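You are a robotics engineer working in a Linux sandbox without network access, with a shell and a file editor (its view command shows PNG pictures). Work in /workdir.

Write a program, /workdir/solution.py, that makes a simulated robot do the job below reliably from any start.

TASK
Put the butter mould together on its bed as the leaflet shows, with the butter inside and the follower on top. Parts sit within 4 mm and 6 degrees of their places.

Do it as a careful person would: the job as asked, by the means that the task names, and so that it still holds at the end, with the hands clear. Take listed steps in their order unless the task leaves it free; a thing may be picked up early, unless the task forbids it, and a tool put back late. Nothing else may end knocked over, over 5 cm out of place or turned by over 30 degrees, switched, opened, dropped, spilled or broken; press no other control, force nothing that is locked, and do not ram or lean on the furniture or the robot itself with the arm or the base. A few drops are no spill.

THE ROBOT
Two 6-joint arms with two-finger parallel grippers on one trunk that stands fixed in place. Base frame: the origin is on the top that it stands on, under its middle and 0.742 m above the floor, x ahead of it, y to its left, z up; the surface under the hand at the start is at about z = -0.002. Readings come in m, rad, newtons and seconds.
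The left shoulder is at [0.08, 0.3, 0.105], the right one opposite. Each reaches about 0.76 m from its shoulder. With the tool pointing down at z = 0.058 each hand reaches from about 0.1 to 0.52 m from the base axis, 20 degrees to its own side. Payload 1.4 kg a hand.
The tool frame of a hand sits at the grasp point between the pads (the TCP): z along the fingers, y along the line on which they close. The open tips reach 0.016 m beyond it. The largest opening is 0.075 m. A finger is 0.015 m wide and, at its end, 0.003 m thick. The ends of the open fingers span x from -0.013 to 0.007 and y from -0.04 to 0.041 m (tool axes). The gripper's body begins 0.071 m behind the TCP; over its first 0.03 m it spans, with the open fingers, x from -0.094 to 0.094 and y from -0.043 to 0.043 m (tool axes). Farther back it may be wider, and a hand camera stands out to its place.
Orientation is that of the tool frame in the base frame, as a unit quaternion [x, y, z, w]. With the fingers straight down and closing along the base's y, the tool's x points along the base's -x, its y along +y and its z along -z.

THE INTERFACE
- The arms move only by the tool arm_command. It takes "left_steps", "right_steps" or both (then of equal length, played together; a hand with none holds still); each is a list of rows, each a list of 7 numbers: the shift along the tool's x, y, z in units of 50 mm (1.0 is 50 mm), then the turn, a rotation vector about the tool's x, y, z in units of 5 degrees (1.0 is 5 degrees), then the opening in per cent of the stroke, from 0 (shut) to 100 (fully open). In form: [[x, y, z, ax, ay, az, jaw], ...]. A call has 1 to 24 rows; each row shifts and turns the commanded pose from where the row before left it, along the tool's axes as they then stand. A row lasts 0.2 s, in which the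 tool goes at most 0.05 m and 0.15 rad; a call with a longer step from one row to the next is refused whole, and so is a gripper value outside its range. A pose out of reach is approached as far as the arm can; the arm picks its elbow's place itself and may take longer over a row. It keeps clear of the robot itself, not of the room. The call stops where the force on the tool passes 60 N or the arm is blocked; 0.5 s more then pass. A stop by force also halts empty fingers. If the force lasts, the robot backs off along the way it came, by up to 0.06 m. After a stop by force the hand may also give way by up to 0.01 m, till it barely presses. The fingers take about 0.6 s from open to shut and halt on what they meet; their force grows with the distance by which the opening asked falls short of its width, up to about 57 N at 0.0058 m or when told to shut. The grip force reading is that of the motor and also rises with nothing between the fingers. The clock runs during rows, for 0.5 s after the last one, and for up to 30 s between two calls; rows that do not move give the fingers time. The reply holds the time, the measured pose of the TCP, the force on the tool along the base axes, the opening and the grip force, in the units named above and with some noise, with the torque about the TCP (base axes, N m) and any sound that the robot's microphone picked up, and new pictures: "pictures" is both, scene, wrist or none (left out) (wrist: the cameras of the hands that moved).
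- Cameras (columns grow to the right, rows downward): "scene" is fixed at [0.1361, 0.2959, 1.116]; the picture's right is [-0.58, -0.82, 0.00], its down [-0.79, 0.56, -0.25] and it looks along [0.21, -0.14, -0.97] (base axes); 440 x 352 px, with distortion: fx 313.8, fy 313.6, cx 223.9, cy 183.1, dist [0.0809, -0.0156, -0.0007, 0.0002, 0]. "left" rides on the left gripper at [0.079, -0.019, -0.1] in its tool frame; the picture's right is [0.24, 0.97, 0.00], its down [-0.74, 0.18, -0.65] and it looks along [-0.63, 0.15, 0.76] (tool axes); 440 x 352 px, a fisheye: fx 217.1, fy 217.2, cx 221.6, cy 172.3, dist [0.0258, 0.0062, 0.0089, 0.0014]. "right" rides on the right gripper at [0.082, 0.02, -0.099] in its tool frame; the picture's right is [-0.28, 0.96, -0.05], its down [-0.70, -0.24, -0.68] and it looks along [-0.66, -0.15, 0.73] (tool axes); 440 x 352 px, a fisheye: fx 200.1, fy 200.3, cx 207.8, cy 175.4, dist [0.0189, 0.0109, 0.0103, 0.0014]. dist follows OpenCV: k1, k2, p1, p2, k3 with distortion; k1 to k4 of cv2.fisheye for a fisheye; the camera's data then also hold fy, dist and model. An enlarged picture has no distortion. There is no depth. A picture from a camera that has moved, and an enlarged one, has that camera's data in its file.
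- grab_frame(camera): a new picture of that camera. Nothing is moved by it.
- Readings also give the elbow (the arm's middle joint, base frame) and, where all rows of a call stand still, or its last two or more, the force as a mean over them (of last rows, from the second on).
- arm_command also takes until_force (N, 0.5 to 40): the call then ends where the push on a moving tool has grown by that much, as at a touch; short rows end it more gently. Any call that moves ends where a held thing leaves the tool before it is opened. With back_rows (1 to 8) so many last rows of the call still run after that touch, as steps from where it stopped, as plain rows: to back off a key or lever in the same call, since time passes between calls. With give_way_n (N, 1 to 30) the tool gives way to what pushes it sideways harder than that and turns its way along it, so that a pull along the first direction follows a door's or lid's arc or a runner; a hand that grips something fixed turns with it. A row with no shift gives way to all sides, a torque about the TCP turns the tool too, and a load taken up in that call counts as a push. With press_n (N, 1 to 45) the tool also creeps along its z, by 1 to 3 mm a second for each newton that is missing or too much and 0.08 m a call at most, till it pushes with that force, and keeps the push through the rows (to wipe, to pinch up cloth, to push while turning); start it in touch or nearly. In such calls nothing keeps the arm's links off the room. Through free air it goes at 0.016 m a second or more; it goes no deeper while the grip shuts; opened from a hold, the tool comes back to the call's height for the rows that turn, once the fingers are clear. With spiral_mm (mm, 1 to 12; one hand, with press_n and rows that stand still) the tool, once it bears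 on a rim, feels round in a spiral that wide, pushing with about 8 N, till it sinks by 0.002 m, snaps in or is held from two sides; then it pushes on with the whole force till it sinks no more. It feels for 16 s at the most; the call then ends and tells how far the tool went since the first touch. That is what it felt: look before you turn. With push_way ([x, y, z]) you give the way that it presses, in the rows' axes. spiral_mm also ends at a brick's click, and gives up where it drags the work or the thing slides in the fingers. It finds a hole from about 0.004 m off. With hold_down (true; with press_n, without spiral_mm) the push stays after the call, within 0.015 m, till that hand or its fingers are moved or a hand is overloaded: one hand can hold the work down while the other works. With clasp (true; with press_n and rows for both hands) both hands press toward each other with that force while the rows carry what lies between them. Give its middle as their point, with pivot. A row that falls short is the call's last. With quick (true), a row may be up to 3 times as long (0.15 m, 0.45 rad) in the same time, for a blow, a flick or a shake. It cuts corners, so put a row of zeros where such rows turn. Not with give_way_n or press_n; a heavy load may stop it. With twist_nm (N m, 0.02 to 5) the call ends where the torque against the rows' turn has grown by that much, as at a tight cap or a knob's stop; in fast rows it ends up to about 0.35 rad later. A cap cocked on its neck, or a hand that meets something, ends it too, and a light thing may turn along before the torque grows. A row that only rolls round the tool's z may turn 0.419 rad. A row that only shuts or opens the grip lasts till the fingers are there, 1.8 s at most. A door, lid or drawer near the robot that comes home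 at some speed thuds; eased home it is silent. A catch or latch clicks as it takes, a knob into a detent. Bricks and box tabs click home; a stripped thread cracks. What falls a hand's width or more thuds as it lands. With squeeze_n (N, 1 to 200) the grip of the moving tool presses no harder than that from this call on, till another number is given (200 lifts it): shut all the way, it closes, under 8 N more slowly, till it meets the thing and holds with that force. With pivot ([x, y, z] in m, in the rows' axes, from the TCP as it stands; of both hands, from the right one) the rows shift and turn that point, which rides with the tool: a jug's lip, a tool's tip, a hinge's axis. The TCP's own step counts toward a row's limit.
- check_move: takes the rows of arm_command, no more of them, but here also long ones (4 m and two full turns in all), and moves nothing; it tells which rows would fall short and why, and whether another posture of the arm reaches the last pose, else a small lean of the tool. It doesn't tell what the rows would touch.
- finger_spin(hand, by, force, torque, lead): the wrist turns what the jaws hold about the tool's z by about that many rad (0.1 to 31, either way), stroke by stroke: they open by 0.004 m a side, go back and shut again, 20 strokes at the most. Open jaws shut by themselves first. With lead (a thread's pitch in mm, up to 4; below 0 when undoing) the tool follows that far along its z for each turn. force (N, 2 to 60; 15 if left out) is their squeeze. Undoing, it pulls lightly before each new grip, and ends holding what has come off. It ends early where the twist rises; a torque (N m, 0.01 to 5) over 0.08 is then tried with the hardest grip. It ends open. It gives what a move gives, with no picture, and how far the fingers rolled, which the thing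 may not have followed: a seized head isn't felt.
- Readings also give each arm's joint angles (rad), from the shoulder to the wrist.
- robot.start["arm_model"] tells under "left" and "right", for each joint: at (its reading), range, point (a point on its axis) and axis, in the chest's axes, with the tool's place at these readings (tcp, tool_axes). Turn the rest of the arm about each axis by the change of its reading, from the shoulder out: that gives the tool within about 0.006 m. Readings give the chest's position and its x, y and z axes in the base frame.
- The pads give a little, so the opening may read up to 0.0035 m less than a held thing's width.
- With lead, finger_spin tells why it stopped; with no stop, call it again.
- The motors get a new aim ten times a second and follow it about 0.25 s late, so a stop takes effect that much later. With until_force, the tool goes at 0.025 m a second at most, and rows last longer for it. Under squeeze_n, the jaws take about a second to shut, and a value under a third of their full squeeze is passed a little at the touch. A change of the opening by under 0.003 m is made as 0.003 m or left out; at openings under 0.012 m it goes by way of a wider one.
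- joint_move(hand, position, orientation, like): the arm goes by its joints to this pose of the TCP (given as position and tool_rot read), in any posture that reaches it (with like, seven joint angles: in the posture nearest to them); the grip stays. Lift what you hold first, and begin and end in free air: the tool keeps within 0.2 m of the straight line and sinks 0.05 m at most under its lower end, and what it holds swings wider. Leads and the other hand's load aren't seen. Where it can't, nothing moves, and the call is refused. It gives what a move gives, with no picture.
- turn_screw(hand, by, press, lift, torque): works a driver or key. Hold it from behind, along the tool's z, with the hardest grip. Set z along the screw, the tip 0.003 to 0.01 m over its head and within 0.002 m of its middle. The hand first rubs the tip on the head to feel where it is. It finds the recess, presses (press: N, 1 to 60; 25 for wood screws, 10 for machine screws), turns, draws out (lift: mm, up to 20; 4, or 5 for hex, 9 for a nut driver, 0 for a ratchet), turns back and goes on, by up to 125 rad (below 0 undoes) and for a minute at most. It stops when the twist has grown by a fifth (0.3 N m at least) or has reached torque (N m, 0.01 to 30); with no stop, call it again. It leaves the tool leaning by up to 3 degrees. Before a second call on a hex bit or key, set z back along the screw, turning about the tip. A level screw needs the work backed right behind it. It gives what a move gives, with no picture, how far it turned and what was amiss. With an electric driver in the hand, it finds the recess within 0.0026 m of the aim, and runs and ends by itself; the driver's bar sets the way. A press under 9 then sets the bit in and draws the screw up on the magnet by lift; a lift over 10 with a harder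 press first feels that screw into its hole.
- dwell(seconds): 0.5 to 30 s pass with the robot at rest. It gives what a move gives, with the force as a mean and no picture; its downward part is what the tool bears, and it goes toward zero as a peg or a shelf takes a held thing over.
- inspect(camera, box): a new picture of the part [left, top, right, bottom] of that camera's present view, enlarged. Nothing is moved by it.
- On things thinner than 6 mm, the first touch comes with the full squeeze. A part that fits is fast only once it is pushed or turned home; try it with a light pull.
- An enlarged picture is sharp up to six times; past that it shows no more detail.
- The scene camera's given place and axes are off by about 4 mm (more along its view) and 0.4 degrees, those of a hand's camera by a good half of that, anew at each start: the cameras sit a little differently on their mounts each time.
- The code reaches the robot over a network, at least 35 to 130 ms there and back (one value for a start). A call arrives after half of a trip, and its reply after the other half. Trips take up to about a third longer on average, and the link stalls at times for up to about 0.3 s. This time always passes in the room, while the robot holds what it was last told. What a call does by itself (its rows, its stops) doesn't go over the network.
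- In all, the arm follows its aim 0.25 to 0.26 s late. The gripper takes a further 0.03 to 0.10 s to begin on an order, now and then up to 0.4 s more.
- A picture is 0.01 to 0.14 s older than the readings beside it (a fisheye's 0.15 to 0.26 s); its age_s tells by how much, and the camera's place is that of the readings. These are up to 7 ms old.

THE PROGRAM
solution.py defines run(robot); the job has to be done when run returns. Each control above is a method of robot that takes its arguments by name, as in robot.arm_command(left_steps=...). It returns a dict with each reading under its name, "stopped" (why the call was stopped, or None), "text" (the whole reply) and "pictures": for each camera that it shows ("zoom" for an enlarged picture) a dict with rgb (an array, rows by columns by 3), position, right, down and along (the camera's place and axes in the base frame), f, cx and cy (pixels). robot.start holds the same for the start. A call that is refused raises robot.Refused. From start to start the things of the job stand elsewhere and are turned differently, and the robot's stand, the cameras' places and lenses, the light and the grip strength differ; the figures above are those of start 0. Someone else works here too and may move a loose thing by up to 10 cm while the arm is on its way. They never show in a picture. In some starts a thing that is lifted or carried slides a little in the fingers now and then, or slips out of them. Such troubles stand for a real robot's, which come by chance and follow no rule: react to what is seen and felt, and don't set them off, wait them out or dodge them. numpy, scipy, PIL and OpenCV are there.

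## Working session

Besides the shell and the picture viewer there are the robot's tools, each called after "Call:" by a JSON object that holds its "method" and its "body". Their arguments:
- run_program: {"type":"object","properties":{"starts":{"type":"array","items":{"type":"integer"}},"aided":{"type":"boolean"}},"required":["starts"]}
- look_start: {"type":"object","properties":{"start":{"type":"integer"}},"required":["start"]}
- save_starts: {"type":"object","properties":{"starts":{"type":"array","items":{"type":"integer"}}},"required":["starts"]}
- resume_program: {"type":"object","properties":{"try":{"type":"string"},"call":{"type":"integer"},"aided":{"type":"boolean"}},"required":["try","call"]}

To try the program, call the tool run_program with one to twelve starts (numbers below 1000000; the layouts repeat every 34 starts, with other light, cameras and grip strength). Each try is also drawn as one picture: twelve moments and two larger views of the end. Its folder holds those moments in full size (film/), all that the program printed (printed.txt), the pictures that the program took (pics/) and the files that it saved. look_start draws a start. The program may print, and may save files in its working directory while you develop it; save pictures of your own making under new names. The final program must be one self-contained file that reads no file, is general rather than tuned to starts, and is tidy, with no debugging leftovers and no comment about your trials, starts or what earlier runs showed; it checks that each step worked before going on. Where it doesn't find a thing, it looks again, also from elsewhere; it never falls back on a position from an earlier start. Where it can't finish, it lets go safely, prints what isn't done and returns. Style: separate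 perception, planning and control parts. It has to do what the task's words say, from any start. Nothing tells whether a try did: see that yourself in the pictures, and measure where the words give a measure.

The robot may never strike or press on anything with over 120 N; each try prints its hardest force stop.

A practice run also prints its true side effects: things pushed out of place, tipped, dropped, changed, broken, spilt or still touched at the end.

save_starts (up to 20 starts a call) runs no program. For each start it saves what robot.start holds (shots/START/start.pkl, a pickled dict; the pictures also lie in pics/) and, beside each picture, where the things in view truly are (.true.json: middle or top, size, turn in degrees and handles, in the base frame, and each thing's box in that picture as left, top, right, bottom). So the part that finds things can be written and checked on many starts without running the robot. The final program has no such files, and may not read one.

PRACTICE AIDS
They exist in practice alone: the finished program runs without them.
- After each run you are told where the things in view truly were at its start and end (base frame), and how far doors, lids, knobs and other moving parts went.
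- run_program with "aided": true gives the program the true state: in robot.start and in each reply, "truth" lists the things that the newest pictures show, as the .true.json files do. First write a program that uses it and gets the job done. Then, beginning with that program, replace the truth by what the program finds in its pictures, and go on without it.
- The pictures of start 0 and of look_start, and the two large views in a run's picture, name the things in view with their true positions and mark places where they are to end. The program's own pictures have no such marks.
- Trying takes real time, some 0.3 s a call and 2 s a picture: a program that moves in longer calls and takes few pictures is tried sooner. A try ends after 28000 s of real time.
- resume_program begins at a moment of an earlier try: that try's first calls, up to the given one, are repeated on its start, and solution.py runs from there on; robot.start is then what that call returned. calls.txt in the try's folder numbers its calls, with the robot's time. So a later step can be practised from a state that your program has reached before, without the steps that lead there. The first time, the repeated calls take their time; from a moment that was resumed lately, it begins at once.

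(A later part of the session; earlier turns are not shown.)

```bash
cd /workdir && cat src/j_job.py
```

```text
# ======================================================================================
# The job
# ======================================================================================

class Hands:
    """What the two arms do together: look at things, and take, place and push them."""

    OVERVIEW = dict(right=[(0.2, -0.1, 1.33, 1.42, 0, 0), (0.45, -0.2, 1.25, 1.4, -0.55, 1.5)],
                    left=[(0.5, -0.1, 1.33, 1.42, 0, 0), (1.2, -0.25, 1.6, 1.4, 0.6, -1.85)])
    MORE_VIEWS = [("left", (-0.35, -0.1, 1.4, 1.4, 0.7, -1.15)), ("left", (0.5, -0.1, 1.4, 1.4, 0.6, -1.5)),
                  ("right", (0.9, -0.1, 1.35, 1.4, -0.6, 1.3)), ("left", (0.0, -0.2, 1.3, 1.2, 0.0, 0.0))]

    def __init__(self, robot):
        self.limbs = {hand: Limb(hand, robot.start) for hand in HANDS}
        self.arms = {limb: Arm(robot, limb, self.limbs) for limb in self.limbs.values()}
        self.cameras = Cameras(robot, self.limbs)
        self.scene = Scene(self.cameras)
        self.mould = Mould(self.scene)

    def other(self, limb):
        return next(other for other in self.arms if other is not limb)

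    def room(self, limb):
        other = self.other(limb)
        return Room(self.scene, limb, limb.held, Room(self.scene, other).bulk([other.posture], other.stance.opening, other.cargo))

    def travel(self, limb, posture):
        debug("travel", limb.hand, posture)
        self.arms[limb].travel(self.room(limb).path(posture, limb.stance.opening, limb.cargo), 0.8 if limb.held else 1.0)

    # ---- looking ----

    def survey(self):
        """The first look round, from high postures that are safe before anything is known."""
        scene, cameras = self.scene, self.cameras
        for hand, postures in self.OVERVIEW.items():
            self.arms[self.limbs[hand]].visit(postures)
            cameras.measure_mount(hand)
        points = area(scene.WORK_MIDDLE, scene.WORK_RADIUS, scene.level)
        pictures = [cameras.mosaic(name, points) for name in cameras.lenses]
        for hand, posture in self.MORE_VIEWS:
            self.arms[self.limbs[hand]].visit([posture])
            pictures.append(cameras.mosaic(hand, points))
            debug_save("survey", (scene, pictures), None)
            scene.survey(pictures)
            debug("survey", scene.missing(), scene.kit.scale)
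            if scene.holder and scene.of_kind("leaflet"):
                break
            pictures = pictures[-2:] + [cameras.mosaic("scene", points)]

    def explore(self):
        """Looks for what is missing, closely, where the table has not been seen well."""
        points, weights = self.scene.blind_spots()
        free = [limb for limb in self.arms if not limb.held]
        for limb in sorted(free, key=lambda limb: norm(points - limb.kin.foot) @ weights):
            posture, quality = self.room(limb).lookout(points, weights, 0.27, other_eye=self.cameras.fixed.local[:3, 3], inertia=0)
            weights = weights * (1 - 0.8 * quality)
            with contextlib.suppress(*MISHAPS):
                self.post(limb, posture)
        around = np.concatenate([points + step for step in 0.04 * np.vstack([np.eye(3), -np.eye(3)[:2]])])
        pictures = [self.cameras.mosaic(name, around) for name in ["scene"] + [limb.hand for limb in free]]
        debug_save("survey", (self.scene, pictures), self.scene.kit)
        self.scene.survey(pictures)
        debug("explored", self.scene.missing())

    def post(self, limb, posture):
        """Takes an empty hand to a posture from which it is to look."""
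        if norm(posture - limb.posture) > 0.01:
            self.travel(limb, posture)
        self.arms[limb].open(WIDEST)

    def watch(self, leg, postures, points):
        """Sends the idle arm out of the way, to where its camera sees the points."""
        idle, stance = self.other(leg.limb), self.other(leg.limb).stance
        taken = Room(self.scene, leg.limb).bulk(postures + [leg.limb.posture], WIDEST)
        self.post(idle, self.room(idle).lookout(points, np.ones(len(points)), 0.33, taken, self.cameras.fixed.local[:3, 3])[0])
        if idle.stance is not stance:
            self.scene.register(self.cameras.whole(idle.hand))

    def locate(self, part, limb, site=None, shifts=4, turns=3):
        doubt = level_doubt(part, (shifts, shifts, shifts / 2), turns)
        if part is limb.held:
            into = carry(inverse(part.local) @ inverse(PAD))
            askew = np.arccos(np.abs(part.local[1, :3]).max()) / DEG * (part.kind not in ("pin", "follower"))
            doubt = into @ spread((shifts, 0.7, shifts), (1 + askew / 2, 2 * turns, 1.5 + askew / 4)) @ into.T
        if not self.scene.locate(part, limb, doubt, site):
            raise Trouble("the %s is not where it was" % part.kind)

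    def examine(self, parts):
        """Looks at some parts from the best places that the hands can take; gives those that were not seen."""
        points = np.concatenate([apply(part.world, part.shape.corners[::5]) for part in parts])
        points = points[points[:, 2] >= np.median(points[:, 2])] + 0.004 * UP
        limbs = sorted(self.arms, key=lambda limb: norm(points.mean(0) - limb.kin.foot))
        for limb in limbs:
            with contextlib.suppress(*MISHAPS):
                self.post(limb, self.room(limb).lookout(points, np.ones(len(points)), 0.24, None, self.cameras.fixed.local[:3, 3], 0)[0])
        return [part for part in parts if not any(self.scene.locate(part, limb, level_doubt(part, shifts, 0.7 * shifts))
                                                  for limb, shifts in zip(limbs, (2.5, 5)))]

    # ---- handling ----

    def fetch(self, leg):
        """Picks a part up; False if it lies so far from where it was thought to that a new plan is needed."""
        part, limb = leg.part, leg.limb
        self.watch(leg, leg.postures(leg.spot.track) + leg.postures(self.mould.way_out(part)), apply(leg.spot.track[1], dots(part.shape)))
        if not self.grasp(leg):
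            return False
        lift = self.mould.way_out(part)
        limb.take(part)
        self.arms[limb].glide(lift[0] @ inverse(lift[1]) @ limb.tool, 5 * MM)
        self.locate(part, limb)
        return True

    def grasp(self, leg):
        """Closes in on a part, looking on the way, and shuts the fingers on it; False if it has moved too far."""
        part, limb, arm = leg.part, leg.limb, self.arms[leg.limb]
        planned, room = part.world @ leg.grip, Room(self.scene, limb, part)
        openings = np.minimum(leg.width + 2 * np.array([0.011, 0.007, FINGER_GAP]), WIDEST)
        self.travel(limb, limb.kin.solve(planned @ shift(z=-APPROACH)))
        arm.open(max(limb.stance.opening, openings[0]))
        for back, shifts, turns, within in ((0.028, 4, 3, 2 * MM), (0, 2, 2, 1.2 * MM)):
            self.locate(part, limb, shifts=shifts, turns=turns)
            tool = part.world @ leg.grip
            if size_of(twist_between(planned, tool), 0.05) > 0.012 or room.margin(limb.kin.solve(tool @ shift(z=-back))) < 0:
                return False
            arm.open(max(openings, key=lambda opening: min(room.clearance(limb.kin.solve(tool)[None], opening)[0][0], 0.004)))
            if not back and limb.stance.opening < leg.width + 2 * FINGER_GAP:
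                arm.glide(tool @ shift(z=-0.02), 0.7 * MM)
            arm.glide(tool @ shift(z=-back), within)
        if norm(arm.miss()[:3]) > 2 * MM:
            arm.relax()
        if part.kind in ("side", "end") and 0.8 < abs(leg.grip[1, 1]) < 0.995 and lean(part.world) < 15 * DEG:
            self.square_up(leg)
        arm.shut(5 if part.kind == "butter" else 200)
        if not -11 * MM < limb.stance.opening - leg.width < 3 * MM or limb.stance.opening < 3 * MM:
            raise Trouble("the fingers missed the %s" % part.kind)
        return True

    def square_up(self, leg):
        """Leans a board over on its foot till it is square to fingers that have come at it askew."""
        arm, part, closing = self.arms[leg.limb], leg.part, leg.grip[:3, 1]
        leaning, tips = part.local @ turn(x=np.arctan(closing[2] / closing[1])), apply(leg.grip, (0, 0, 0.01))
        arm.open(leg.width + 2 * MM)
        arm.glide(shift(*(apply(leaning, tips) - apply(part.local, tips))) @ part.local @ leg.grip @ shift(z=0.006), 2 * MM)
        part.local = leaning

    def deliver(self, leg):
        """Leads the held part along its track and lets it go there, unless it has shifted so that a new plan is needed."""
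        part, limb, arm, track = leg.part, leg.limb, self.arms[leg.limb], leg.spot.track
        self.watch(leg, leg.postures(track), apply(track[1], dots(part.shape)))
        if self.mould.entered(part)[0] is None:
            self.travel(limb, limb.kin.solve(track[0] @ inverse(part.local)))
        for _ in range(1 if part.kind == "bar" else 2):
            self.locate(part, limb, track[-1])
            if size_of(twist_between(leg.grip, inverse(part.local)), 0.06) > 6 * MM:
                return None
            if leg.relay:
                return self.take_over(leg.relay)
            arm.glide(track[0] @ inverse(part.local), 2 * MM)
            arm.glide(track[1] @ inverse(part.local), 1.2 * MM)
            self.locate(part, limb, track[-1], 1.5, 1)
            arm.glide(track[1] @ inverse(part.local), 1.0 * MM)
            through = all(arm.ease(where @ inverse(part.local)) for where in track[2:])
            arm.relax()
            self.scene.locate(part, limb, level_doubt(part, 1.5, 1.5))
            away, angle = self.mould.offset(part, track[-1])
            debug("placed", part.kind, through, away / MM, angle / DEG)
            if norm(away) < (6 if len(track) == 3 else 4 if through else 2.5) * MM and angle < 6 * DEG:
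                return self.release(limb)
            if part.kind != "bar":
                arm.glide(shift(*(track[0] - track[-1])[:3, 3]) @ track[-1] @ inverse(part.local))
        raise Trouble("the %s does not go in" % part.kind)

    def draw_out(self, part):
        """Pulls a held bar out of the mortise that it is in."""
        limb, out = next(limb for limb in self.arms if limb.held is part), self.mould.entered(part)[1]
        if part.kind == "bar" and out is not None:
            if not self.arms[limb].ease(part.world @ shift(out) @ self.scene.kit.at(-128) @ inverse(part.local)):
                raise Trouble("the bar does not come out")

    def take_over(self, leg):
        """Takes a part out of the other hand."""
        giver = self.other(leg.limb)
        if self.grasp(leg):
            giver.let_go()
            leg.limb.take(leg.part)
            self.withdraw(giver)
            self.locate(leg.part, leg.limb)

    def withdraw(self, limb):
        self.arms[limb].open(limb.stance.opening + 2 * FINGER_GAP + 2 * MM)
        self.arms[limb].glide(limb.tool @ shift(z=-APPROACH))

    def release(self, limb):
        part = limb.held
        limb.let_go()
        self.withdraw(limb)
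        seat = self.mould.entered(part)[0]
        if seat is not None and part.kind != "bar":
            self.mould.align(part, seat)
        self.locate(part, limb, shifts=3, turns=2)
        debug("released", part.kind, [(self.mould.offset(part, seat)[0] / MM, self.mould.offset(part, seat)[1] / DEG) for seat in [seat] if seat is not None])

    def push(self, leg):
        """Pushes a part along a track with shut fingers."""
        part, limb, arm, track = leg.part, leg.limb, self.arms[leg.limb], leg.spot.track
        run_up = inverse(track[0]) @ part.local
        self.watch(leg, leg.postures(track) + leg.postures(track[:2]), apply(track[-1], dots(part.shape)))
        arm.shut(200)
        self.travel(limb, limb.kin.solve(track[0] @ leg.grip @ shift(z=-APPROACH)))
        self.locate(part, limb)
        if norm(twist_between(track[0] @ run_up, part.local)[:3]) > 6 * MM:
            return
        arm.glide(track[0] @ leg.grip, 1.5 * MM)
        all(arm.ease(where @ leg.grip) for where in track[2:])
        arm.relax()
        part.local = limb.tool @ inverse(leg.grip) @ blend(np.eye(4), run_up, -0.3)
        arm.glide(limb.tool @ inverse(leg.grip) @ inverse(run_up) @ leg.grip)
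        arm.glide(limb.tool @ shift(z=-APPROACH))
        self.locate(part, limb)
        debug("pushed", md(twist_between(track[-1], part.local)))

    def back_off(self, limb):
        """Frees a hand from where a step broke off."""
        arm, part = self.arms[limb], limb.held
        arm.relax()
        arm.await_fingers()
        if part and not limb.still_holds():
            limb.let_go()
            self.scene.lose(part)
        if limb.held:
            lift = self.mould.way_out(part)
            if gaps_between(self.room(limb).bodies, apply(limb.tool, limb.cargo)).min() < 0.01 or part.centre[2] < 0.05:
                arm.glide(lift[0] @ inverse(lift[1]) @ limb.tool)
            self.locate(part, limb, shifts=8, turns=10)
        elif self.room(limb).clearance(limb.posture[None], limb.stance.opening)[0][0] < 0.01:
            arm.open(limb.stance.opening + 2 * FINGER_GAP * (arm.jaw == 0))
            arm.glide(limb.tool @ shift(z=-APPROACH))


class Job:
    """Looks, plans and moves, one carry at a time, till every part has been seen in its seat."""

    MOST_STEPS, MOST_SETBACKS, MOST_LOOKS = 100, 10, 8

    def __init__(self, robot):
        self.hands = Hands(robot)
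        self.scene, self.mould, self.planner = self.hands.scene, self.hands.mould, Planner(self.hands.scene)
        self.part, self.goals = None, []        # what is being handled, and where it is to go
        self.offers = 0                         # how often it has been taken there with the present grip
        self.block_place = None                 # where the pin holder belongs, if it had to be moved
        self.looks, self.pushes, self.checked = 4, {}, False

    def run(self):
        try:
            self.hands.survey()
            for _ in range(self.MOST_STEPS) if self.scene.bed else ():
                if not self.attempt():
                    break
        except MISHAPS as trouble:
            print("Stopped: %s." % trouble)
        finally:
            self.finish()

    def attempt(self):
        """Does one step, or recovers from it; False when there is no more to do."""
        try:
            return self.step()
        except MISHAPS as trouble:
            debug("TROUBLE", trouble if isinstance(trouble, Trouble) else traceback.format_exc())
            self.planner.whim += 1
            self.recover()
            if self.planner.whim > self.MOST_SETBACKS:
                raise trouble
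            return True

    def recover(self):
        for limb in self.hands.arms:
            limb.setbacks.append(limb.posture)
            with contextlib.suppress(*MISHAPS):
                self.hands.back_off(limb)
        if self.part in self.scene.bodies and not self.part.parent:
            self.check_on(self.part)
        self.looks = 3 * bool(self.scene.lost)

    def check_on(self, body):
        if self.hands.examine([body]):
            self.scene.lose(body)
            self.looks = 3

    def step(self):
        if self.part and self.part.parent:
            return self.bring()
        self.part = None
        self.mould.straighten()
        strays = [body for body in self.scene.bodies if body.misses > 1 and body.kind in Kit.MASSES]
        kind = next((kind for kind in self.mould.undone() if not self.past_mending(kind)), None)
        if strays and kind:
            self.check_on(strays[0])
        elif self.scene.missing() and (self.looks > 0 or kind and not self.waiting(kind)):
            if self.looks <= -self.MOST_LOOKS:
                return False
            self.looks -= 1
            self.hands.explore()
        elif kind:
            self.checked = False
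            self.advance(kind)
        elif self.block_place is not None and self.scene.of_kind("block"):
            goals = [from_above(shift(x, y) @ self.block_place, 100 * np.hypot(x, y))
                     for x, y in itertools.product((-0.015, 0, 0.015), repeat=2)]
            if self.carry(self.planner.carry(self.scene.of_kind("block")[0], goals, True), goals):
                self.block_place = None
        elif not self.checked:
            self.checked = True
            self.hands.examine([part for part in self.scene.bodies if part.kind != "butter" and self.mould.entered(part)[0] is not None])
        else:
            return False
        return True

    def waiting(self, kind):
        return [part for part in self.scene.of_kind(kind) if not self.mould.sits(part)]

    def past_mending(self, kind):
        """Tells whether parts are built in by later ones and have already been pushed in vain."""
        order = list(self.scene.kit.seats())
        later = [part for other in order[order.index(kind) + 1:] for part in self.scene.of_kind(other)]
        return any(map(self.mould.sits, later)) and all(self.pushes.get(part, 0) >= 2 for part in self.waiting(kind))

    def advance(self, kind):
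        """Does one step toward filling the seats of one kind."""
        mould, planner = self.mould, self.planner
        parts = [part for part in self.waiting(kind) if mould.litters(part) and planner.whim < 3] or self.waiting(kind)
        for part in parts:
            seat, out = mould.entered(part)
            if seat is None or mould.stands_free(part) or kind == "bar" and out > 37 * self.scene.kit.mm:
                continue
            if self.pushes.get(part, 0) < 2:
                self.part, self.pushes[part] = part, self.pushes.get(part, 0) + 1
                leg = planner.push_home(part)
                if leg:
                    debug("PUSH", kind, out / MM, leg.limb.hand, leg.cost)
                    return self.hands.push(leg)
        leg = planner.cheapest([planner.carry(part, mould.ways_in(part)) for part in parts])
        cost = leg.cost if leg else np.inf
        for part in parts if cost > planner.DEAR else ():
            shove = planner.shove(part, cost)
            if shove:
                debug("SHOVE", kind, cost, shove.cost, shove.limb.hand, part.world, shove.spot.track[-1])
                self.part = part
                return self.hands.push(shove)
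            clearing = planner.clearing(part, mould.ways_in(part), cost)
            if clearing:
                debug("CLEAR", kind, cost, clearing[0].part.kind)
                if clearing[0].part.kind == "block" and self.block_place is None:
                    self.block_place = clearing[0].part.local
                return self.carry(*clearing)
        self.part = parts[0]
        return self.carry(leg, leg and mould.ways_in(leg.part))

    def carry(self, leg, goals):
        if not leg:
            raise Trouble("the hands cannot get at what comes next")
        debug("LEG", leg.part.kind, leg.limb.hand, leg.cost, leg.grip, leg.part.world, leg.spot.track[-1])
        self.part, self.goals, self.offers = leg.part, goals, 0
        return self.hands.fetch(leg) and self.bring()

    def bring(self):
        """Takes the held part toward its goals; where that keeps failing, it is set down for a new grip."""
        self.offers += 1
        threaded = self.part.kind == "bar" and self.mould.entered(self.part)[0] is not None
        goals = self.mould.ways_in(self.part) if threaded else self.goals
        leg = self.offers < 4 + 2 * threaded and self.planner.carry(self.part, goals, threaded) or self.set_down()
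        debug("BRING", bool(leg.relay), leg.cost, leg.grip, leg.spot.track[-1])
        self.pushes.pop(self.part, None)
        self.hands.deliver(leg)
        if self.mould.entered(self.part)[0] is not None:
            self.planner.whim = 0
        return True

    def set_down(self):
        self.hands.draw_out(self.part)
        for rest in (self.scene.kit.rests(self.part.kind)[0], None):
            leg = self.planner.carry(self.part, self.planner.free_spots(self.part, rest=rest), True)
            if leg:
                return leg
        raise Trouble("there is no place to set the %s down" % self.part.kind)

    def finish(self):
        """Leaves the hands empty and clear, and tells what is not done."""
        for limb in self.hands.arms if self.scene.bed else ():
            with contextlib.suppress(*MISHAPS):
                if limb.held:
                    self.hands.deliver(self.set_down())
                self.hands.back_off(limb)
        for limb in list(self.hands.arms) * 2 if self.scene.bed else ():
            with contextlib.suppress(*MISHAPS):
                self.hands.post(limb, np.array(self.hands.OVERVIEW[limb.hand][0]))
        undone = self.mould.undone() if self.scene.bed else list(self.scene.kit.seats())
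        print("Not in place: %s." % ", ".join(undone) if undone else "The mould is put together.")
```

```bash
cd /workdir && cat src/h_route.py
```

```text
APPROACH = 0.05         # from how far back along the fingers a hand comes in
FINGER_GAP = 0.004      # the least room between an open finger and the part
PAD = shift(0.001, 0, -0.008)


def grips(kit, kind, figure, need=0):
    """Ways to hold a part: tool poses in its frame, the widths between the pads, and costs.

    Each fan of grips is given by the middle of the pads, the closing axis, the width along that, the usual
    direction of the fingers, the degrees that they may swing either way about the axis, and a cost.
    A need of 1 adds awkward grips for parts that lie far off or hemmed in, and 2 those for overturned parts.
    """
    x, y, z = np.eye(3)
    knob = [np.array([np.sin(a), np.cos(a), 0]) for a in np.arange(6) * np.pi / 6]
    fans = {
        "side": [((along, 0, 44), y, 16, -z, 70, abs(along) / 80) for along in (0, -25, 25)],
        "end": [((along, 0, 41), y, 12, -z, 60, abs(along) / 60) for along in (0, -8, 8)],
        "bar": [((-1, 0, 12), y, 26, -z, 60, 0), ((-5, 0, 14), y, 26, -z, 60, 0.2), ((36, 0, 10), y, 18, -z, 50, 0.8),
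                ((0, 0, 23), x, 24, -z, 70, 0.8)],
        "pin": [((0, 0, 0), y, 18, -z, 120, 0)],
        "butter": [((0, 0, height), y, 53, -z, 40, cost) for height, cost in ((36, 0), (40, 0.1), (43, 0.4))],
        "follower": [((0, 0, 45), axis, 30, -z, 60, 0) for axis in knob],
        "block": [((along, 0, 0), axis, width, -x, 130, along / 50) for along in (0, 20) for axis, width in ((y, 44), (z, 32))],
    }[kind] + (need > 0) * {
        "side": [((along, 0, 48), y, 16, -z, 70, 1.5) for along in (-55, 55)],
        "end": [((along, 0, 43), y, 12, -z, 70, 1) for along in (-18, 18)],
        "bar": [((along, 0, 10), y, 18, -z, 60, 1.2) for along in (60, 85)],
        "pin": [((0, 0, -22), z, 60, x, 0, 2), ((0, 0, -24), y, 7, x, 40, 2)],
        "butter": [((along, 0, 28), y, 53, -z, 70, 0.8 + along / 10) for along in (0, 10, 20)],
        "follower": [((0, 0, 45), axis, 30, -z, 120, 1) for axis in knob],
    }.get(kind, []) + (need > 1) * {
        "side": [((along, 0, 33), z, 66, y, 170, (along / 45) ** 2) for along in (0, -30, 30, -72, 72)]
                + [((along, 0, 20), y, 16, z, 60, abs(along) / 40) for along in (0, -55, 55)]
                + [((sign * 85, 0, 33), y, 16, -sign * x, 80, 3) for sign in (-1, 1)],
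        "end": [((along, 0, 29), z, 58, y, 170, 0) for along in (0, 12, 24)] + [((22, 0, 29), y, 12, -x, 60, 0), ((0, 0, 12), x, 68.4, y, 60, 1)],
        "bar": [((along, 0, 6), axis, width, usual, 170, 0) for along in (40, 70, 100) for axis, width, usual in ((y, 18, z), (z, 12, y))]
               + [((0, 0, 11), y, 26, z, 120, 0), ((0, 0, 12), z, 24, y, 170, 0)],
        "pin": [((0, 0, -38), y, 7, x + z, 50, 0)],
        "butter": [((along, 0, 23), axis, width, -x, 130, along / 10) for along in (0, 20) for axis, width in ((y, 53), (z, 46))],
        "follower": [((along, 0, 7), y, 55.8, z, 170, along / 40) for along in (0, 30)] + [((36, 0, 9), z, 18, -x, 120, 1)],
    }.get(kind, [])
    if need and kind in ("side", "end", "butter"):       # a shallow pinch, askew to the faces, reaches farthest
        width, top = np.ptp(kit.shapes[kind].blocks[0, 1:], axis=1) / kit.mm
        for skew in np.array([-19, -10, 10, 19] + [-27, 27] * (kind == "side")) * DEG:
            depth, tilted = 12 if kind == "butter" else 9, turn(x=skew)[:3, :3]
            middle = (top - depth - width / 2 * np.tan(abs(skew))) * z + 8 * tilted[:, 2]
            fans.append((middle, tilted[:, 1], width / np.cos(skew) + depth * np.sin(abs(skew)), -tilted[:, 2], 40, 1.5 + 18 * skew ** 2))
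    found = []
    for middle, axis, width, usual, swing, cost in fans:
        balls = figure.hand_balls(width * kit.mm + 0.014)
        for degrees, flip in itertools.product(range(-swing, swing + 1, 5 if kind == "pin" else 10), (1, -1)):
            along, closing = apply(turn(*axis * degrees * DEG), unit(usual)), flip * axis
            grip = pose(np.column_stack([np.cross(closing, along), closing, along]), np.multiply(middle, kit.mm)) @ PAD
            grip = grip @ shift(z=-0.002 if kind == "pin" else -0.003 * (axis is z))
            gaps = gaps_to(kit.shapes[kind].blocks, apply(grip, balls[:, :3])) - balls[:, 3]
            twin = flip < 0 and kind == "pin" and axis is y
            if not twin and width * kit.mm < WIDEST - 0.003 and (gaps > np.where(balls[:, 2] < -0.07, 0.004, -0.004)).all():
                found.append((grip, width * kit.mm, cost))
    return found


def pokes(part, point, way, figure):
    """Ways to push a part with shut fingers near a point of it, in the form that grips() gives."""
    balls, found, level = figure.hand_balls(0.0), [], pose(part.local[:3, :3].T, point)
    for tilt, side, roll in itertools.product((0, 15, 30, 45, 58), range(0, 360, 30), range(0, 360, 45)):
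        tool = level @ turn(z=side * DEG) @ turn(y=np.pi - tilt * DEG) @ turn(z=(roll - side) * DEG) @ shift(-0.002, 0, -0.013)
        for back in np.arange(0, 0.012, 0.0005) if tilt or not side else ():
            poke = shift(*(-back * way)) @ tool
            gaps = gaps_to(part.shape.blocks, apply(poke, balls[:, :3])) - balls[:, 3]
            if gaps.min() > 0:
                found += [(poke, 0.0, 100 * back)] * bool(balls[gaps < 0.004, 2].min(initial=0) > -0.03)
                break
    return found


class Spot:
    """A place for a part. The track leads from a pose in free air to the one at which it is let go."""

    def __init__(self, track, cost=0.0):
        self.track, self.cost = np.array(track), cost


def from_above(where, cost=0.0):
    return Spot([shift(z=0.04) @ where, shift(z=0.008) @ where, where], cost)


def corner_first(kit, half, depth, short, inset, dip, press, roll, pitch, sx, sy):
    """Into a tight recess: one corner dips in, finds the recess's corner, and the part is righted."""
    corner, dipped = kit.at(sx * half[0], sy * half[1]), depth - dip
    steps = [(-inset, -3.2, depth + 18, 1, 1), (-inset, -3.2, depth + 4, 1, 1), (-inset, -3.2, dipped, 1, 1), (2, -3.2, dipped, 1, 1),
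             (2, -2, depth - 2.3, 1, 0), (0.5, press, depth - 2.6, 1, 0), (0, press, depth - 5.5, 0.8, 0),
             (0, press / 2, depth - 7, 0, 0), (0, 0.4, short, 0, 0)]
    return [corner @ kit.at(sx * x, sy * y, z) @ turn(-sy * roll * a * DEG, sx * pitch * b * DEG) @ inverse(corner)
            for x, y, z, a, b in steps]


def threading(kit, out, slope, swerve):
    """A bar so many mm out of its seat. To spare room behind, it comes in aslant, as far as the mortise lets it."""
    share, play = (np.interp(out, (62, 92, 107, 120, 130), row) for row in ((0, 0.4, 0.6, 1, 1.7), (0, 4.5, 13, 25, 34)))
    mouth = kit.at(17, 0, 7)
    return mouth @ turn(y=min(slope, play) * DEG, z=np.clip(swerve * share, -play, play) * DEG) @ inverse(mouth) @ kit.at(-out, 0, 1.2)


def ways_in(kit, kind, seat, start=130):
    """The spots by which a part can go into its seat; a bar may start fewer mm out, if it is part way in."""
    if kind in ("side", "end", "follower"):
        sizes = dict(side=((105, 8), 8, 0, 4.5, 3.6, 3, 14, 2.2), end=((34.2, 6), 58, 1, 3, 2.3, 2, 14, 4),
                     follower=((50.4, 27.9), 12, 2, 3, 2.3, 1.5, 4, 2.5))[kind]
        ways = [(corner_first(kit, *sizes, sx, sy), 0.3 * (kind == "side" and sy > 0)) for sx in (-1, 1) for sy in (-1, 1)]
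    elif kind == "bar":
        ways = [([threading(kit, min(out, start), slope, swerve) for out in (130, 120, 107, 92, max(short, 48), short)],
                 cost + slope / 8 + np.sqrt(abs(swerve)) / 2)
                for short, cost in ((0, 0), (16, 0.8), (30, 1.0), (62, 5)) if short < max(start - 23, 1)
                for slope, swerve in [(0, 0)] + [(5, 0), (3, -9), (3, 9), (2, -25), (2, 25)] * (start > 80)]
    elif kind == "pin":
        mouth = kit.at(z=-14)
        ways = [([mouth @ turn(x=-1.5 * DEG * (out > 0)) @ inverse(mouth) @ kit.at(z=out) for out in (64, 49, 34, short)], cost)
                for short, cost in ((0, 0), (10, 0.3), (20, 0.7), (28, 1.2))]
    else:
        ways = [([kit.at(z=out) for out in (76, 63, 50, short)], (short - 20) / 15) for short in (20, 24, 28, 32, 36)]
    return [Spot(seat @ np.array(track), cost) for track, cost in ways]


class Leg:
    """One carry or push: the arm, its grip in the part's frame, the width of that, and where the part goes.

    If the other hand is to take the part there, in the air, the relay is the leg of that hand.
    """

    def __init__(self, part, limb, grip, width, spot, cost, relay=None):
        self.part, self.limb, self.grip, self.width, self.spot, self.cost, self.relay = part, limb, grip, width, spot, cost, relay

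    def postures(self, track):
        tools = track[[0, -1, -1]] @ self.grip
        tools[-1] = tools[-1] @ shift(z=-APPROACH)
        return list(self.limb.kin.solve(tools))


class Router:
    """Finds the best way to bring a part to one of some spots, setting it down on the way if need be."""

    LEG_COST, UNCHECKED = 2.5, 0.25

    def __init__(self, scene, part, ways, whim=0):
        """A whim above zero shuffles the costs, so that a route that has failed is not taken again."""
        self.scene, self.part, self.limbs = scene, part, list(scene.cameras.limbs.values())
        self.random, self.whim = np.random.default_rng(whim), min(whim, 3) / 2
        self.rooms = [Room(scene, limb, part) for limb in self.limbs]
        self.loose = [body for body in self.rooms[0].bodies if body is not scene.bed and Mould(scene).entered(body)[0] is None]
        self.holder = next((limb for limb in self.limbs if limb.held is part), None)
        if self.holder:
            ways.append((inverse(part.local), self.holder.stance.opening, np.inf))
        self.grips, self.widths, self.grip_costs = (np.array(column) for column in zip(*ways))
        self.grip_costs = self.grip_costs + self.whim * self.random.random(len(ways))
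        self.turns = scene.kit.symmetries(part.kind) if self.widths.any() else np.eye(4)[None]

    def costs(self, track, exact):
        """For each arm, like turn of the part and grip, the cost of leading the part along the track."""
        tools = track[:, None, None] @ self.turns[:, None] @ self.grips
        out = np.full((2,) + tools.shape[1:3], np.inf)
        usable = np.nonzero(tools[-1, :, :, 2, 2] < -0.3)
        tools = np.concatenate([tools[:, usable[0], usable[1]], tools[-1:, usable[0], usable[1]] @ shift(z=-APPROACH)])
        for room, costs in zip(self.rooms, out):
            q = room.limb.kin.solve(tools)
            margin = room.margin(q).min(0)
            cost = 1.5 * shortfall(margin, 0.25) + 0.7 * np.arccos(np.minimum(-tools[-1, :, 2, 2], 1)) ** 2
            cost += sum(1.5 * np.exp(-(norm(q - posture).min(0) / 0.3) ** 2) for posture in room.limb.setbacks)
            cost[(margin < (0.0 if self.holder else 0.04)) | (np.ptp(q, axis=0).max(1, initial=0) > 1.3)] = np.inf
            for width in np.unique(self.widths) if exact else ():
                some = np.flatnonzero(np.isfinite(cost) & (self.widths[usable[1]] == width))
                if len(some):
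                    cost[some] += self.crowding(room, q[:, some], width)
            costs[usable] = cost
        return out

    @staticmethod
    def crowding(room, q, width):
        shut = room.clearance(q[:-2:1 + (len(q) > 7)].reshape(-1, 6), width)[0].reshape(-1, q.shape[1])
        gap, out = (values.reshape(2, -1) for values in room.clearance(q[-2:].reshape(-1, 6), min(width + 2 * FINGER_GAP, WIDEST)))
        close, loose = np.minimum(shut.min(0), gap[0]), np.minimum(shut[0], gap[1])
        cost = 3 * shortfall(close, 0.007) + 1.5 * shortfall(loose, 0.016) + out.max(0)
        return np.where((close > -0.005) & (loose > 0), cost, np.inf)

    def pick_ups(self, source):
        """The costs of coming to hold the part; source is the track out of where it lies."""
        if not self.holder:
            return self.costs(source, True) + self.grip_costs
        costs = np.full((2, len(self.turns), len(self.grips)), np.inf)
        costs[self.limbs.index(self.holder), 0, -1] = 0
        return costs

    def best(self, source, goals, direct=True):
        """The first leg of the cheapest route, or None."""
        first = self.pick_ups(source)
        if not goals or np.isinf(first).all():
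            return None
        leg = self.search(first, goals, [])
        if not direct and (not leg or leg.cost > first.min() + self.LEG_COST + 1):
            rest = self.scene.kit.rests(self.part.kind)[0]
            leg = self.search(first, goals, rest_spots(self.scene, self.part, rest, self.random)) or leg
        return leg

    def search(self, first, goals, rests):
        spots = [Spot(spot.track, spot.cost + self.whim * self.random.random()) for spot in goals + rests]
        checked = {}
        table = np.array([self.costs(spot.track, False).min(1).ravel() + spot.cost for spot in spots])
        table[len(goals):] += self.UNCHECKED
        for _ in range(150):
            route, cost = self.cheapest(first.min(1).ravel(), table, len(goals))
            if not np.isfinite(cost):
                return None
            if all(i in checked for _, i in route):
                (arm, grip), i = divmod(route[0][0], len(self.grips)), route[0][1]
                taken, put = (self.turns[costs[arm, :, grip].argmin()] for costs in (first, checked[i]))
                spot = Spot(spots[i].track @ put @ inverse(taken))
                debug("route", self.part.kind, cost, len(spots), len(checked), [(*divmod(g, len(self.grips)), i) for g, i in route])
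                return Leg(self.part, self.limbs[arm], taken @ self.grips[grip], self.widths[grip], spot, cost)
            for i in {i for _, i in route} - set(checked):
                checked[i] = self.costs(spots[i].track, True)
                table[i] = checked[i].min(1).ravel() + spots[i].cost + self.obstruction(spots[i])
        return None

    def obstruction(self, spot):
        """A cost for loose things in the part's own way."""
        points = np.concatenate([apply(where, dots(self.part.shape, 0.015)) for where in spot.track])
        return 3 * shortfall(gaps_between(self.loose, points).min(), 0.005)

    def cheapest(self, holding, table, goals):
        """The cheapest chain of (arm and grip, spot) that ends on one of the first spots, and its cost."""
        chains, best = [[] for _ in holding], ([], np.inf)
        for _ in range(4):
            totals = holding + table
            holds, arrivals = totals.argmin(1), totals.min(1)
            goal = arrivals[:goals].argmin()
            if arrivals[goal] < best[1]:
                best = chains[holds[goal]] + [(holds[goal], goal)], arrivals[goal]
            if len(table) == goals:
                break
            onward = arrivals[goals:, None] + table[goals:] + np.tile(self.grip_costs, 2) + self.LEG_COST
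            chains = [chains[holds[i]] + [(holds[i], i)] for i in onward.argmin(0) + goals]
            holding = onward.min(0)
< truncated lines 244-267 >
...     """For one grip of the giving hand, the cost of having the other hand at each of its own."""
        mine, costs = self.figure.hand_balls(self.giver.widths[grip] + 0.008), np.zeros(len(self.takes))
        for width in np.unique(self.widths):
            balls, takes = self.figure.hand_balls(min(width + 0.016, WIDEST)), self.takes[self.widths == width]
            centres = balls[:, :3] @ takes[:, :3, :3].swapaxes(1, 2) + takes[:, None, :3, 3]
            apart = cdist(centres.reshape(-1, 3), apply(self.giver.grips[grip], mine[:, :3]))
            costs[self.widths == width] = self.crowding(apart.reshape(len(takes), len(balls), -1), balls[:, 3], mine[:, 3])
        return costs

    def meeting_places(self):
        """Poses of the part between the arms, with costs: it is best held low, free and not over the bed."""
        random, points, bodies = self.giver.random, dots(self.part.shape), self.giver.rooms[0].bodies
        for rotation in Rotation.random(500, random).as_matrix():
            middle = random.uniform((0.2, -0.14, 0.08), (0.46, 0.14, 0.2))
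            where = pose(rotation, middle) @ shift(*-self.part.shape.centre)
            gap = min(gaps_between(bodies, apply(where, points)).min(), apply(where, points)[:, 2].min())
            if gap > 0.04:
                yield where, 8 * middle[2] + 1.5 * shortfall(gaps_between([self.scene.bed], middle[None] * (1, 1, 0))[0], 0.08)

    def best(self, source):
        first = self.giver.pick_ups(source)
        picks = first.min(1)
        some = np.argsort(picks.min(0))[:min(40, np.isfinite(picks.min(0)).sum())]
        pairs, options, legs = np.array([self.pair_costs(grip) for grip in some]), [], []
        for where, cost in self.meeting_places() if len(some) else ():
            gives = (self.giver.costs(where[None], False)[:, 0] + picks)[:, some]
            takes = (self.taker.costs(where[None], False) + self.take_costs)[::-1].reshape(2, 1, -1)
            totals = gives[:, :, None] + pairs + takes + cost
            options.append((totals.min(), where, *np.unravel_index(totals.argmin(), totals.shape)))
        for cost, where, arm, grip, take in sorted(options, key=lambda option: option[0])[:30]:
            grip, rooms = some[grip], self.giver.rooms[::1 - 2 * arm]
            holds = (self.giver.grips[grip], self.giver.widths[grip]), (self.takes[take], self.widths[take])
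            postures = [room.limb.kin.solve(where @ tool)[None] for room, (tool, _) in zip(rooms, holds)]
            (mine, radii), (theirs, others) = (room.balls(q, width) for room, q, (_, width) in zip(rooms, postures, holds))
            cost += self.crowding(cdist(mine[0], theirs[0]), radii, others) + self.COST
            cost += sum(10 * shortfall(gap[0], 0.03) + out[0] for gap, out in (room.clearance(q, WIDEST) for room, q in zip(rooms, postures)))
            taken = self.giver.turns[first[arm, :, grip].argmin()]
            spot, leg = Spot([where @ inverse(taken)] * 2), None
            for room, (tool, width) in zip(rooms[::-1], holds[::-1]):
                leg = Leg(self.part, room.limb, taken @ tool, width, spot, cost, leg)
            legs += [leg] * bool(np.isfinite(cost))
        return min(legs, key=lambda leg: leg.cost, default=None)


def slants(kit, kind, tools):
    """For tool poses in a part's frame, how far from straight down they point when the part rests as usual."""
    ups = (kit.rests(kind)[0] @ kit.symmetries(kind))[:, 2, :3]
    return np.arccos(np.clip(-tools[..., :3, 2] @ ups.T, -1, 1).max(-1))


def rest_spots(scene, part, rest, random):
    """Free places on the table, in many headings, for a part that rests in the given way."""
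    room, spots = Room(scene, scene.cameras.limbs["left"], part), []
    cells = scene.cells[::3, ::3].reshape(-1, 2)
    cells = cells[(room.outside(cells) < -0.02) & (cells[:, 0] > 0.12)]
    cells = random.permutation(np.pad(cells, ((0, 0), (0, 1)), constant_values=scene.level))
    cells = cells[(gaps_between(room.bodies, cells) > 0.015) & scene.is_bare(cells)]
    for degrees in range(0, 360, 15) if len(cells) else ():
        turned = turn(z=degrees * DEG) @ rest
        points = cells[:, None] + apply(turned, dots(part.shape))
        gap = gaps_between(room.bodies, points.reshape(-1, 3)).reshape(len(cells), -1).min(1)
        free = np.flatnonzero((gap > 0.012) & (scene.is_bare(points).mean(1) > 0.9) & (room.outside(points).max(1) < 0.02))
        spots += [from_above(shift(*cells[i]) @ turned, shortfall(gap[i], 0.04)) for i in np.roll(free, degrees)[:24]]
    return spots


class Mould:
    """Tells how far the parts, as they were last seen, are in their seats."""

    def __init__(self, scene):
        self.scene = scene

    def seats(self, kind):
        return [self.scene.bed.local @ seat for seat in self.scene.kit.seats().get(kind, [])]

    def offset(self, part, seat):
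        """The shift of a part's middle from its seat, in the seat's axes, and the angle between them."""
        turns = inverse(seat) @ part.world @ self.scene.kit.symmetries(part.kind)
        away = apply(inverse(seat), part.centre) - part.shape.centre
        away[2] = max(away[2], away[2] / 4)      # a part can only seem to lie below its seat
        return away, lean(turns[0]) if part.kind == "pin" else norm(rotvec(turns)).min()

    def sits(self, part):
        play = (0.6, 0.6, 1) if part.kind == "butter" else 1
        askew = 1.4 * DEG if self.stands_free(part) else 5 * DEG
        return part.parent is None and any(norm(away * play) < 3.2 * MM and angle < askew
                                           for away, angle in (self.offset(part, seat) for seat in self.seats(part.kind)))

    def stands_free(self, part):
        """Tells whether a part is a side that nothing has been built onto yet."""
        return part.kind == "side" and all(self.entered(end)[0] is None for end in self.scene.of_kind("end"))

    def align(self, part, seat, out=0.0):
        """Takes a part to be straight in its seat, or straight above it."""
        options = shift(z=out) @ seat @ self.scene.kit.symmetries(part.kind)
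        part.local = min(options, key=lambda where: norm(twist_between(where, part.local)))

    def straighten(self):
        """Little shows of ends and pins that are deep in their seats, but these leave them no way to be askew."""
        for part in self.scene.of_kind("end") + self.scene.of_kind("pin"):
            seat, out = self.entered(part)
            if part.parent is None and seat is not None and out < 12 * MM:
                self.align(part, seat, out)

    def entered(self, part):
        """The seat that a part is some way into and how far it is still out, or None and None."""
        kit = self.scene.kit
        for seat in self.seats(part.kind):
            (*aside, out), angle = self.offset(part, seat)
            if part.kind == "bar":
                mouth = kit.at(17, 0, 6)
                (out, *aside), angle = (inverse(part.world @ mouth) @ seat @ mouth)[:3, 3], angle / 2.5
            depth = dict(side=8, bar=123, pin=42, follower=12).get(part.kind, 56) * kit.mm
            if angle < 16 * DEG and -5 * MM < out < depth and norm(np.array(aside)) < (12 if part.parent else 9) * MM:
                return seat, out
        return None, None

    def litters(self, part):
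        """Tells whether a part lies loose on the bed."""
        return self.entered(part)[0] is None and gaps_between([self.scene.bed], apply(part.world, dots(part.shape)) * (1, 1, 0)).min() < -0.003

    def free_seats(self, part):
        """The seats for a part that no other has entered."""
        taken = [self.entered(other)[0] for other in self.scene.of_kind(part.kind) if other is not part]
        return [seat for seat in self.seats(part.kind) if not any(np.array_equal(seat, other) for other in taken)]

    def ways_in(self, part):
        kit, (seat, out) = self.scene.kit, self.entered(part)
        if part.kind == "bar" and seat is not None:
            return ways_in(kit, "bar", seat, float(out / kit.mm) + 8)
        return [spot for seat in self.free_seats(part) for spot in ways_in(kit, part.kind, seat)]

    def way_out(self, part):
        """The track by which a part comes free of where it is; a bar that is part way in stays there."""
        if part.kind == "pin" and abs(part.world[2, 2]) < 0.95:
            part.local = part.local @ turn(z=wrap(24 * np.arctan2(part.world[2, 1], part.world[2, 0])) / 24)
        seat, out = self.entered(part)
        if seat is None:
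            return np.array([shift(z=0.035) @ part.world, part.world])
        rise = 0 if part.kind == "bar" else self.ways_in(part)[0].track[0, 2, 3] - seat[2, 3] - out
        return np.array([shift(z=rise) @ part.world, part.world])

    def undone(self):
        return [kind for kind in self.scene.kit.seats() if sum(map(self.sits, self.scene.of_kind(kind))) < len(self.seats(kind))]


class Planner:
    """Chooses the next carry or push."""

    DEAR = 8.0      # a route that costs more is worth improving by other means

    def __init__(self, scene):
        self.scene, self.mould, self.whim = scene, Mould(scene), 0
        self.figure = scene.cameras.limbs["left"].figure

    def carry(self, part, goals, direct=False):
        """The first leg toward one of the goals; awkward means are weighed only where the plain ones do badly."""
        source, leg = self.mould.way_out(part), None
        for need in (0, 1):
            if not leg or leg.cost > self.DEAR - 1:
                router = Router(self.scene, part, grips(self.scene.kit, part.kind, self.figure, need), self.whim)
                leg = self.cheapest([leg, router.best(source, goals, direct)])
        if not direct and (not leg or leg.cost > self.DEAR + 3) and self.overturned(part):
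            leg = self.cheapest([leg, Relay(self.scene, part, self.figure, self.whim).best(source)])
        return leg

    def overturned(self, part):
        """Tells whether a part lies, or is held, so that it cannot well be set down in the usual way."""
        down, limit = (np.eye(4), 60 * DEG) if part.parent else (turn(x=np.pi), 35 * DEG)
        return bool(slants(self.scene.kit, part.kind, inverse(part.local) @ down) > limit)

    @staticmethod
    def cheapest(legs):
        return min(filter(None, legs), key=lambda leg: leg.cost, default=None)

    def push(self, part, point, way, track):
        """A leg that pushes a part, at one of its points and along one of its axes, through the poses of a track."""
        track = np.array([part.local @ shift(*(-0.008 * way))] * 2 + list(track))
        ways = pokes(part, point, way, self.figure)
        return Router(self.scene, part, ways, self.whim).best(track[:2], [Spot(track)]) if ways else None

    def push_home(self, part):
        seat, out = self.mould.entered(part)
        way = np.array([1.0, 0, 0]) if part.kind == "bar" else -UP * np.sign(part.local[2, 2])
        block = min(part.shape.blocks, key=lambda block: (way @ block).min())
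        reach = out + (0 if part.kind in ("butter", "follower") else 2.5 * MM)
        track = [shift(*(seat[:3, 0] if part.kind == "bar" else -UP) * reach * share) @ part.local for share in (0.5, 1)]
        return self.push(part, block.mean(1) - way * np.ptp(block, axis=1) / 2, way, track)

    def free_spots(self, part, away_from=(), rest=None):
        """Places on the table for a thing, by default the same way up as it is now."""
        if rest is None:
            rest = pose(part.world[:3, :3])
            rest = shift(*-apply(rest, part.shape.centre)[:2], -apply(rest, part.shape.corners)[:, 2].min()) @ rest
        spots = rest_spots(self.scene, part, rest, np.random.default_rng(self.whim))
        for spot, place in itertools.product(spots, away_from):
            spot.cost += 40 * shortfall(norm(spot.track[-1, :2, 3] - place[:2]), 0.2)
        return spots

    def clearing(self, part, goals, cost):
        """A loose thing that is much in the way of a part's route, and spots for it; or None."""
        scene, mould = self.scene, self.mould
        places = [part.centre] + [apply(seat, (-0.09, 0, 0)) for seat in mould.seats("bar") if "bar" in mould.undone()]
        loose = [body for body in scene.bodies if body.kind in scene.LOOSE and body is not part and mould.entered(body)[0] is None]
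        near = np.array([part.centre] + [goal.track[0, :3, 3] for goal in goals])
        for other in sorted(loose, key=lambda body: gaps_between([body], near).min())[:3]:
            scene.bodies.remove(other)
            leg = self.carry(part, goals) if gaps_between([other], near).min() < 0.13 else None
            scene.bodies.append(other)
            if leg and leg.cost + 4 < cost:
                spots = self.free_spots(other, places)
                first = self.carry(other, spots, True)
                if first and first.cost + leg.cost + 4 * (1 + (other.kind == "block")) < cost:
                    return first, spots
        return None

    def shove(self, part, cost):
        """A push along the table after which a part is much easier to pick up; or None."""
        router, found = Router(self.scene, part, grips(self.scene.kit, part.kind, self.figure, 1 + self.overturned(part))), []
        room, points = router.rooms[0], dots(part.shape, 0.012)

        def pick_up(where):
            return router.pick_ups(np.array([shift(z=0.035) @ where, where])).min()

        def crowded(track):
            return np.sum(np.maximum(0.002 - gaps_between(room.bodies, np.concatenate([apply(where, points) for where in track])), 0))

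        worst = min(pick_up(part.local), cost) - 3
        inertia = 0.7 * (norm((apply(part.local, points) - part.centre)[:, :2]) ** 2).mean()
        ways = [way for way in np.vstack([np.eye(3), -np.eye(3)]) if abs(part.local[2, :3] @ way) < 0.5 and worst > 0]
        for block, way, aside, length in itertools.product(part.shape.blocks, ways, (0, -0.38, 0.38), (0.02, 0.045)):
            point = block.mean(1) + (aside * np.cross(part.local[2, :3], way) - way / 2) * np.ptp(block, axis=1)
            lever, force = apply(part.local, point) - part.centre, unit(part.local[:3, :3] @ way * (1, 1, 0))
            spin = np.cross(lever, force)[2] / inertia + 1e-3
            hub = shift(*(part.centre + np.cross(UP, force) / spin))
            angle = length * spin / (1 + inertia * spin ** 2)
            track = [hub @ turn(z=angle * share) @ inverse(hub) @ part.local for share in (0.25, 0.5, 0.75, 1)]
            if abs(angle) < 0.8 and crowded(track) < 2 * crowded([part.local]) + 0.002 and pick_up(track[-1]) < worst:
                found.append((pick_up(track[-1]) + abs(angle), point, way, track))
        legs = []
        for after, point, way, track in sorted(found, key=lambda option: option[0])[:8]:
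            leg = self.push(part, point, way, track)
            if leg and leg.cost + after < worst + 2:
                leg.cost += after
                legs.append(leg)
        return self.cheapest(legs)
```

```bash
cd /workdir && cat dev/h_sq.py; cat mk.sh; cat build.py; cat dev/harness.py; ls runs | tail -40
```

```text
H=job.hands;S=job.scene
while not S.of_kind('butter'): H.explore()
p=S.of_kind('butter')[0];leg=job.planner.carry(p,job.mould.ways_in(p));arm=H.arms[leg.limb];w=leg.width;h=leg.limb.hand
class Done(Exception): pass
def st(): return '%.1f/%.1f'%((w-leg.limb.stance.opening)/MM,REC.last[h+'_finger_force'])
def trial(sq):
    j0=arm.jaw;T=leg.limb.tool
    rng=np.random.default_rng(1);o=[]
    for k in range(30):
          try:
            arm.jaw=j0;arm.play([arm.aim]);o.append('|')
            arm.glide(T@shift(y=.001*(-1)**k)@turn(z=1.*DEG*(-1)**(k//2)))
            x=w+.006+rng.random()*.003;arm.open(x);F=0
            for _ in range(8):
                if F<0.6: x-=.00305
                else: arm.open(x+.00305);x-=(4.8-F)/1800
                arm.jaw=100*x/WIDEST;arm.play([arm.aim]*2);F=REC.last[h+'_finger_force']
                if F>.6: o.append('%.1f>%s'%((w-x)/MM,st()))
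                if F>3.6: break
            arm.play([arm.aim]*6);o.append('%.1f'%REC.last[h+'_finger_force'])
          except Trouble: o.append('LEFT')
    debug('SQ',*o)
    arm.jaw=j0;arm.play([arm.aim])
    raise Done
arm.shut=trial
try:
    while not H.grasp(leg): leg=job.planner.carry(p,job.mould.ways_in(p))
except Done: pass
#!/bin/bash
# usage: mk.sh '{"resume":"runs/../ck_0123.pkl","until":"end"}'
cd /workdir; echo "${1:-{\}}" > cfg.json; cat src/*.py dev/harness.py dev/main.py > solution.py; python -c "import ast;ast.parse(open('solution.py').read())"
import glob,re,ast
text=''.join(open(f).read() for f in sorted(glob.glob('/workdir/src/*.py')))
out=[l for l in text.split('\n') if not re.match(r'\s*(if .*: )?debug(_save)?\(',l)]
text='\n'.join(out).rstrip()+'\n\n\ndef run(robot):\n    Job(robot).run()\n'
ast.parse(text);assert 'debug' not in text and 'REC' not in text
open('/workdir/solution.py','w').write(text);print(len(out),'lines')

# ---------------- dev harness ----------------
import glob, pickle, time, os, json, io, traceback, zlib
np.set_printoptions(precision=2,suppress=True,linewidth=200)
_KITS={}
class _P(pickle.Pickler):
    def persistent_id(s,o):
        if isinstance(o,type) and globals().get(o.__name__) is o and o.__name__ not in('Rotation','ConvexHull'): return ('cls',o.__name__)
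        if isinstance(o,Rec): return ('robot',)
        if s.kit is not None:
            if o is s.kit: return ('kit',float(o.scale))
            if isinstance(o,Shape):
                for k,v in s.kit.shapes.items():
                    if v is o: return ('shape',float(s.kit.scale),k)
    def reducer_override(s,o):
        if isinstance(o,Picture):
            d={k:v for k,v in o.__dict__.items() if k not in('smooth','ground')}
            return (_PicMaker,(),d)
        return NotImplemented
class _PicMaker:
    def __setstate__(s,d):
        s.__dict__.update(d);s.smooth=cv2.GaussianBlur(s.rgb.astype(np.uint16)<<8,(0,0),0.7);s.__class__=Picture
class _U(pickle.Unpickler):
    def persistent_load(s,p):
        if p[0]=='cls': return globals()[p[1]]
        if p[0]=='robot': return REC
        if p[1] not in _KITS: _KITS[p[1]]=Kit(p[1])
        return _KITS[p[1]] if p[0]=='kit' else _KITS[p[1]].shapes[p[2]]
def save(path,o,kit=None):
    b=io.BytesIO();p=_P(b);p.kit=kit;p.dump(o);open(path,'wb').write(zlib.compress(b.getvalue(),1))
Limb.setbacks=[];Scene.facings={};Kinematics.offsets=np.zeros(6);Shape.hue=Hue(WHITE)
def restore(path):
    o=_U(io.BytesIO(zlib.decompress(open(path,'rb').read()))).load();S=o[0] if isinstance(o,tuple) else getattr(o,'scene',None)
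    if isinstance(S,Scene):
        for a,b in zip(S.cameras.stand,robot_stand()): a.shape=b.shape
    return o
class Rec:
    def __init__(s,robot,n=0):
        s.r=robot;s.start=robot.start;s.Refused=robot.Refused;s.n=n;s.t=robot.start.get('time',0);s.t0=time.time();s.log=open('log.txt','w',buffering=1);s.truths=[(0,robot.start.get('truth'))];s.k=0;s.wait=0
    def __getattr__(s,name):
        f=getattr(s.r,name)
        def call(**k):
            t=time.time();r=f(**k);s.n+=1;s.wait+=time.time()-t;s.t=r.get('time',s.t);s.last=r
            if r.get('truth'): s.truths.append((s.n,r['truth']))
            if r.get('stopped'): debug('STOPPED',r['stopped'])
            if name=='arm_command' and any(w in r['text'] for w in ('short','reach','clear')): debug('TEXT',*[l for l in r['text'].split('\n') if any(w in l for w in ('short','reach','clear'))])
            for key in r:
                if 'sound' in key and r[key]: debug('SOUND',r[key])
            return r
        return call
REC=None;VERB=[];QUIET={'ev','seek','leaf','top'}
def fmt(x):
    if isinstance(x,(float,np.floating)): return '%.2f'%x
    if isinstance(x,np.ndarray) and x.shape==(4,4): return '<%s>'%' '.join('%.1f'%v for v in [*x[:3,3]/MM,*rotvec(x)/DEG])
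    if isinstance(x,(np.ndarray,tuple,list)): return '['+' '.join(fmt(v) for v in x)+']'
    return str(x)
def md(t): return np.asarray(t)/np.array([MM]*3+[DEG]*3)
def debug(tag,*a):
    if REC is None:
        if tag in VERB or 'all' in VERB: print(tag,*map(fmt,a))
    elif tag not in QUIET: print(REC.n,'%.0f'%(time.time()-REC.t0),tag,*map(fmt,a),file=REC.log)
def debug_save(tag,o,kit):
    if REC is not None: save('%s_%04d.pkl'%(tag,REC.n),o,kit)
def _cal_state(s,d):
    s.__dict__.update(d)
    if 'lessons' in d: return
    s.lessons={};k=0
    for i,((q,lin,*_),rows) in enumerate(zip(d['seen'],d['rows'])):
        v=d['values'][k:k+len(rows)];k+=len(rows);read=s.kin.forward(q);J=s.kin.jacobian(q)
        unitp=J*np.array([0,1,1.5,4,4,4])*2*DEG*(read[2,:3]@J[:3]);load=(lin[:,12:18]*unitp).sum()/(unitp**2).sum()
        u,R=s.features(read,load)
        if len(rows): s.lessons[i]=np.column_stack([R[:len(rows),:6],rows@R[:,6:],v-rows@u])
    s.digest()
Calibration.__setstate__=_cal_state
027_start353
027_start355
027_start356
027_start358
027_start359
028_start360
028_start361
028_start362
028_start365
028_start366
028_start367
028_start368
028_start369
028_start371
029_start365
030_start341
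030_start343
030_start352
030_start353
030_start356
030_start358
030_start364
030_start365
030_start366
031_start343
031_start351
031_start365
031_start371
032_start343
032_start351
032_start365
033_start343
033_start351
033_start365
034_start343
034_start351
034_start365
035_start343
035_start351
035_start365
```

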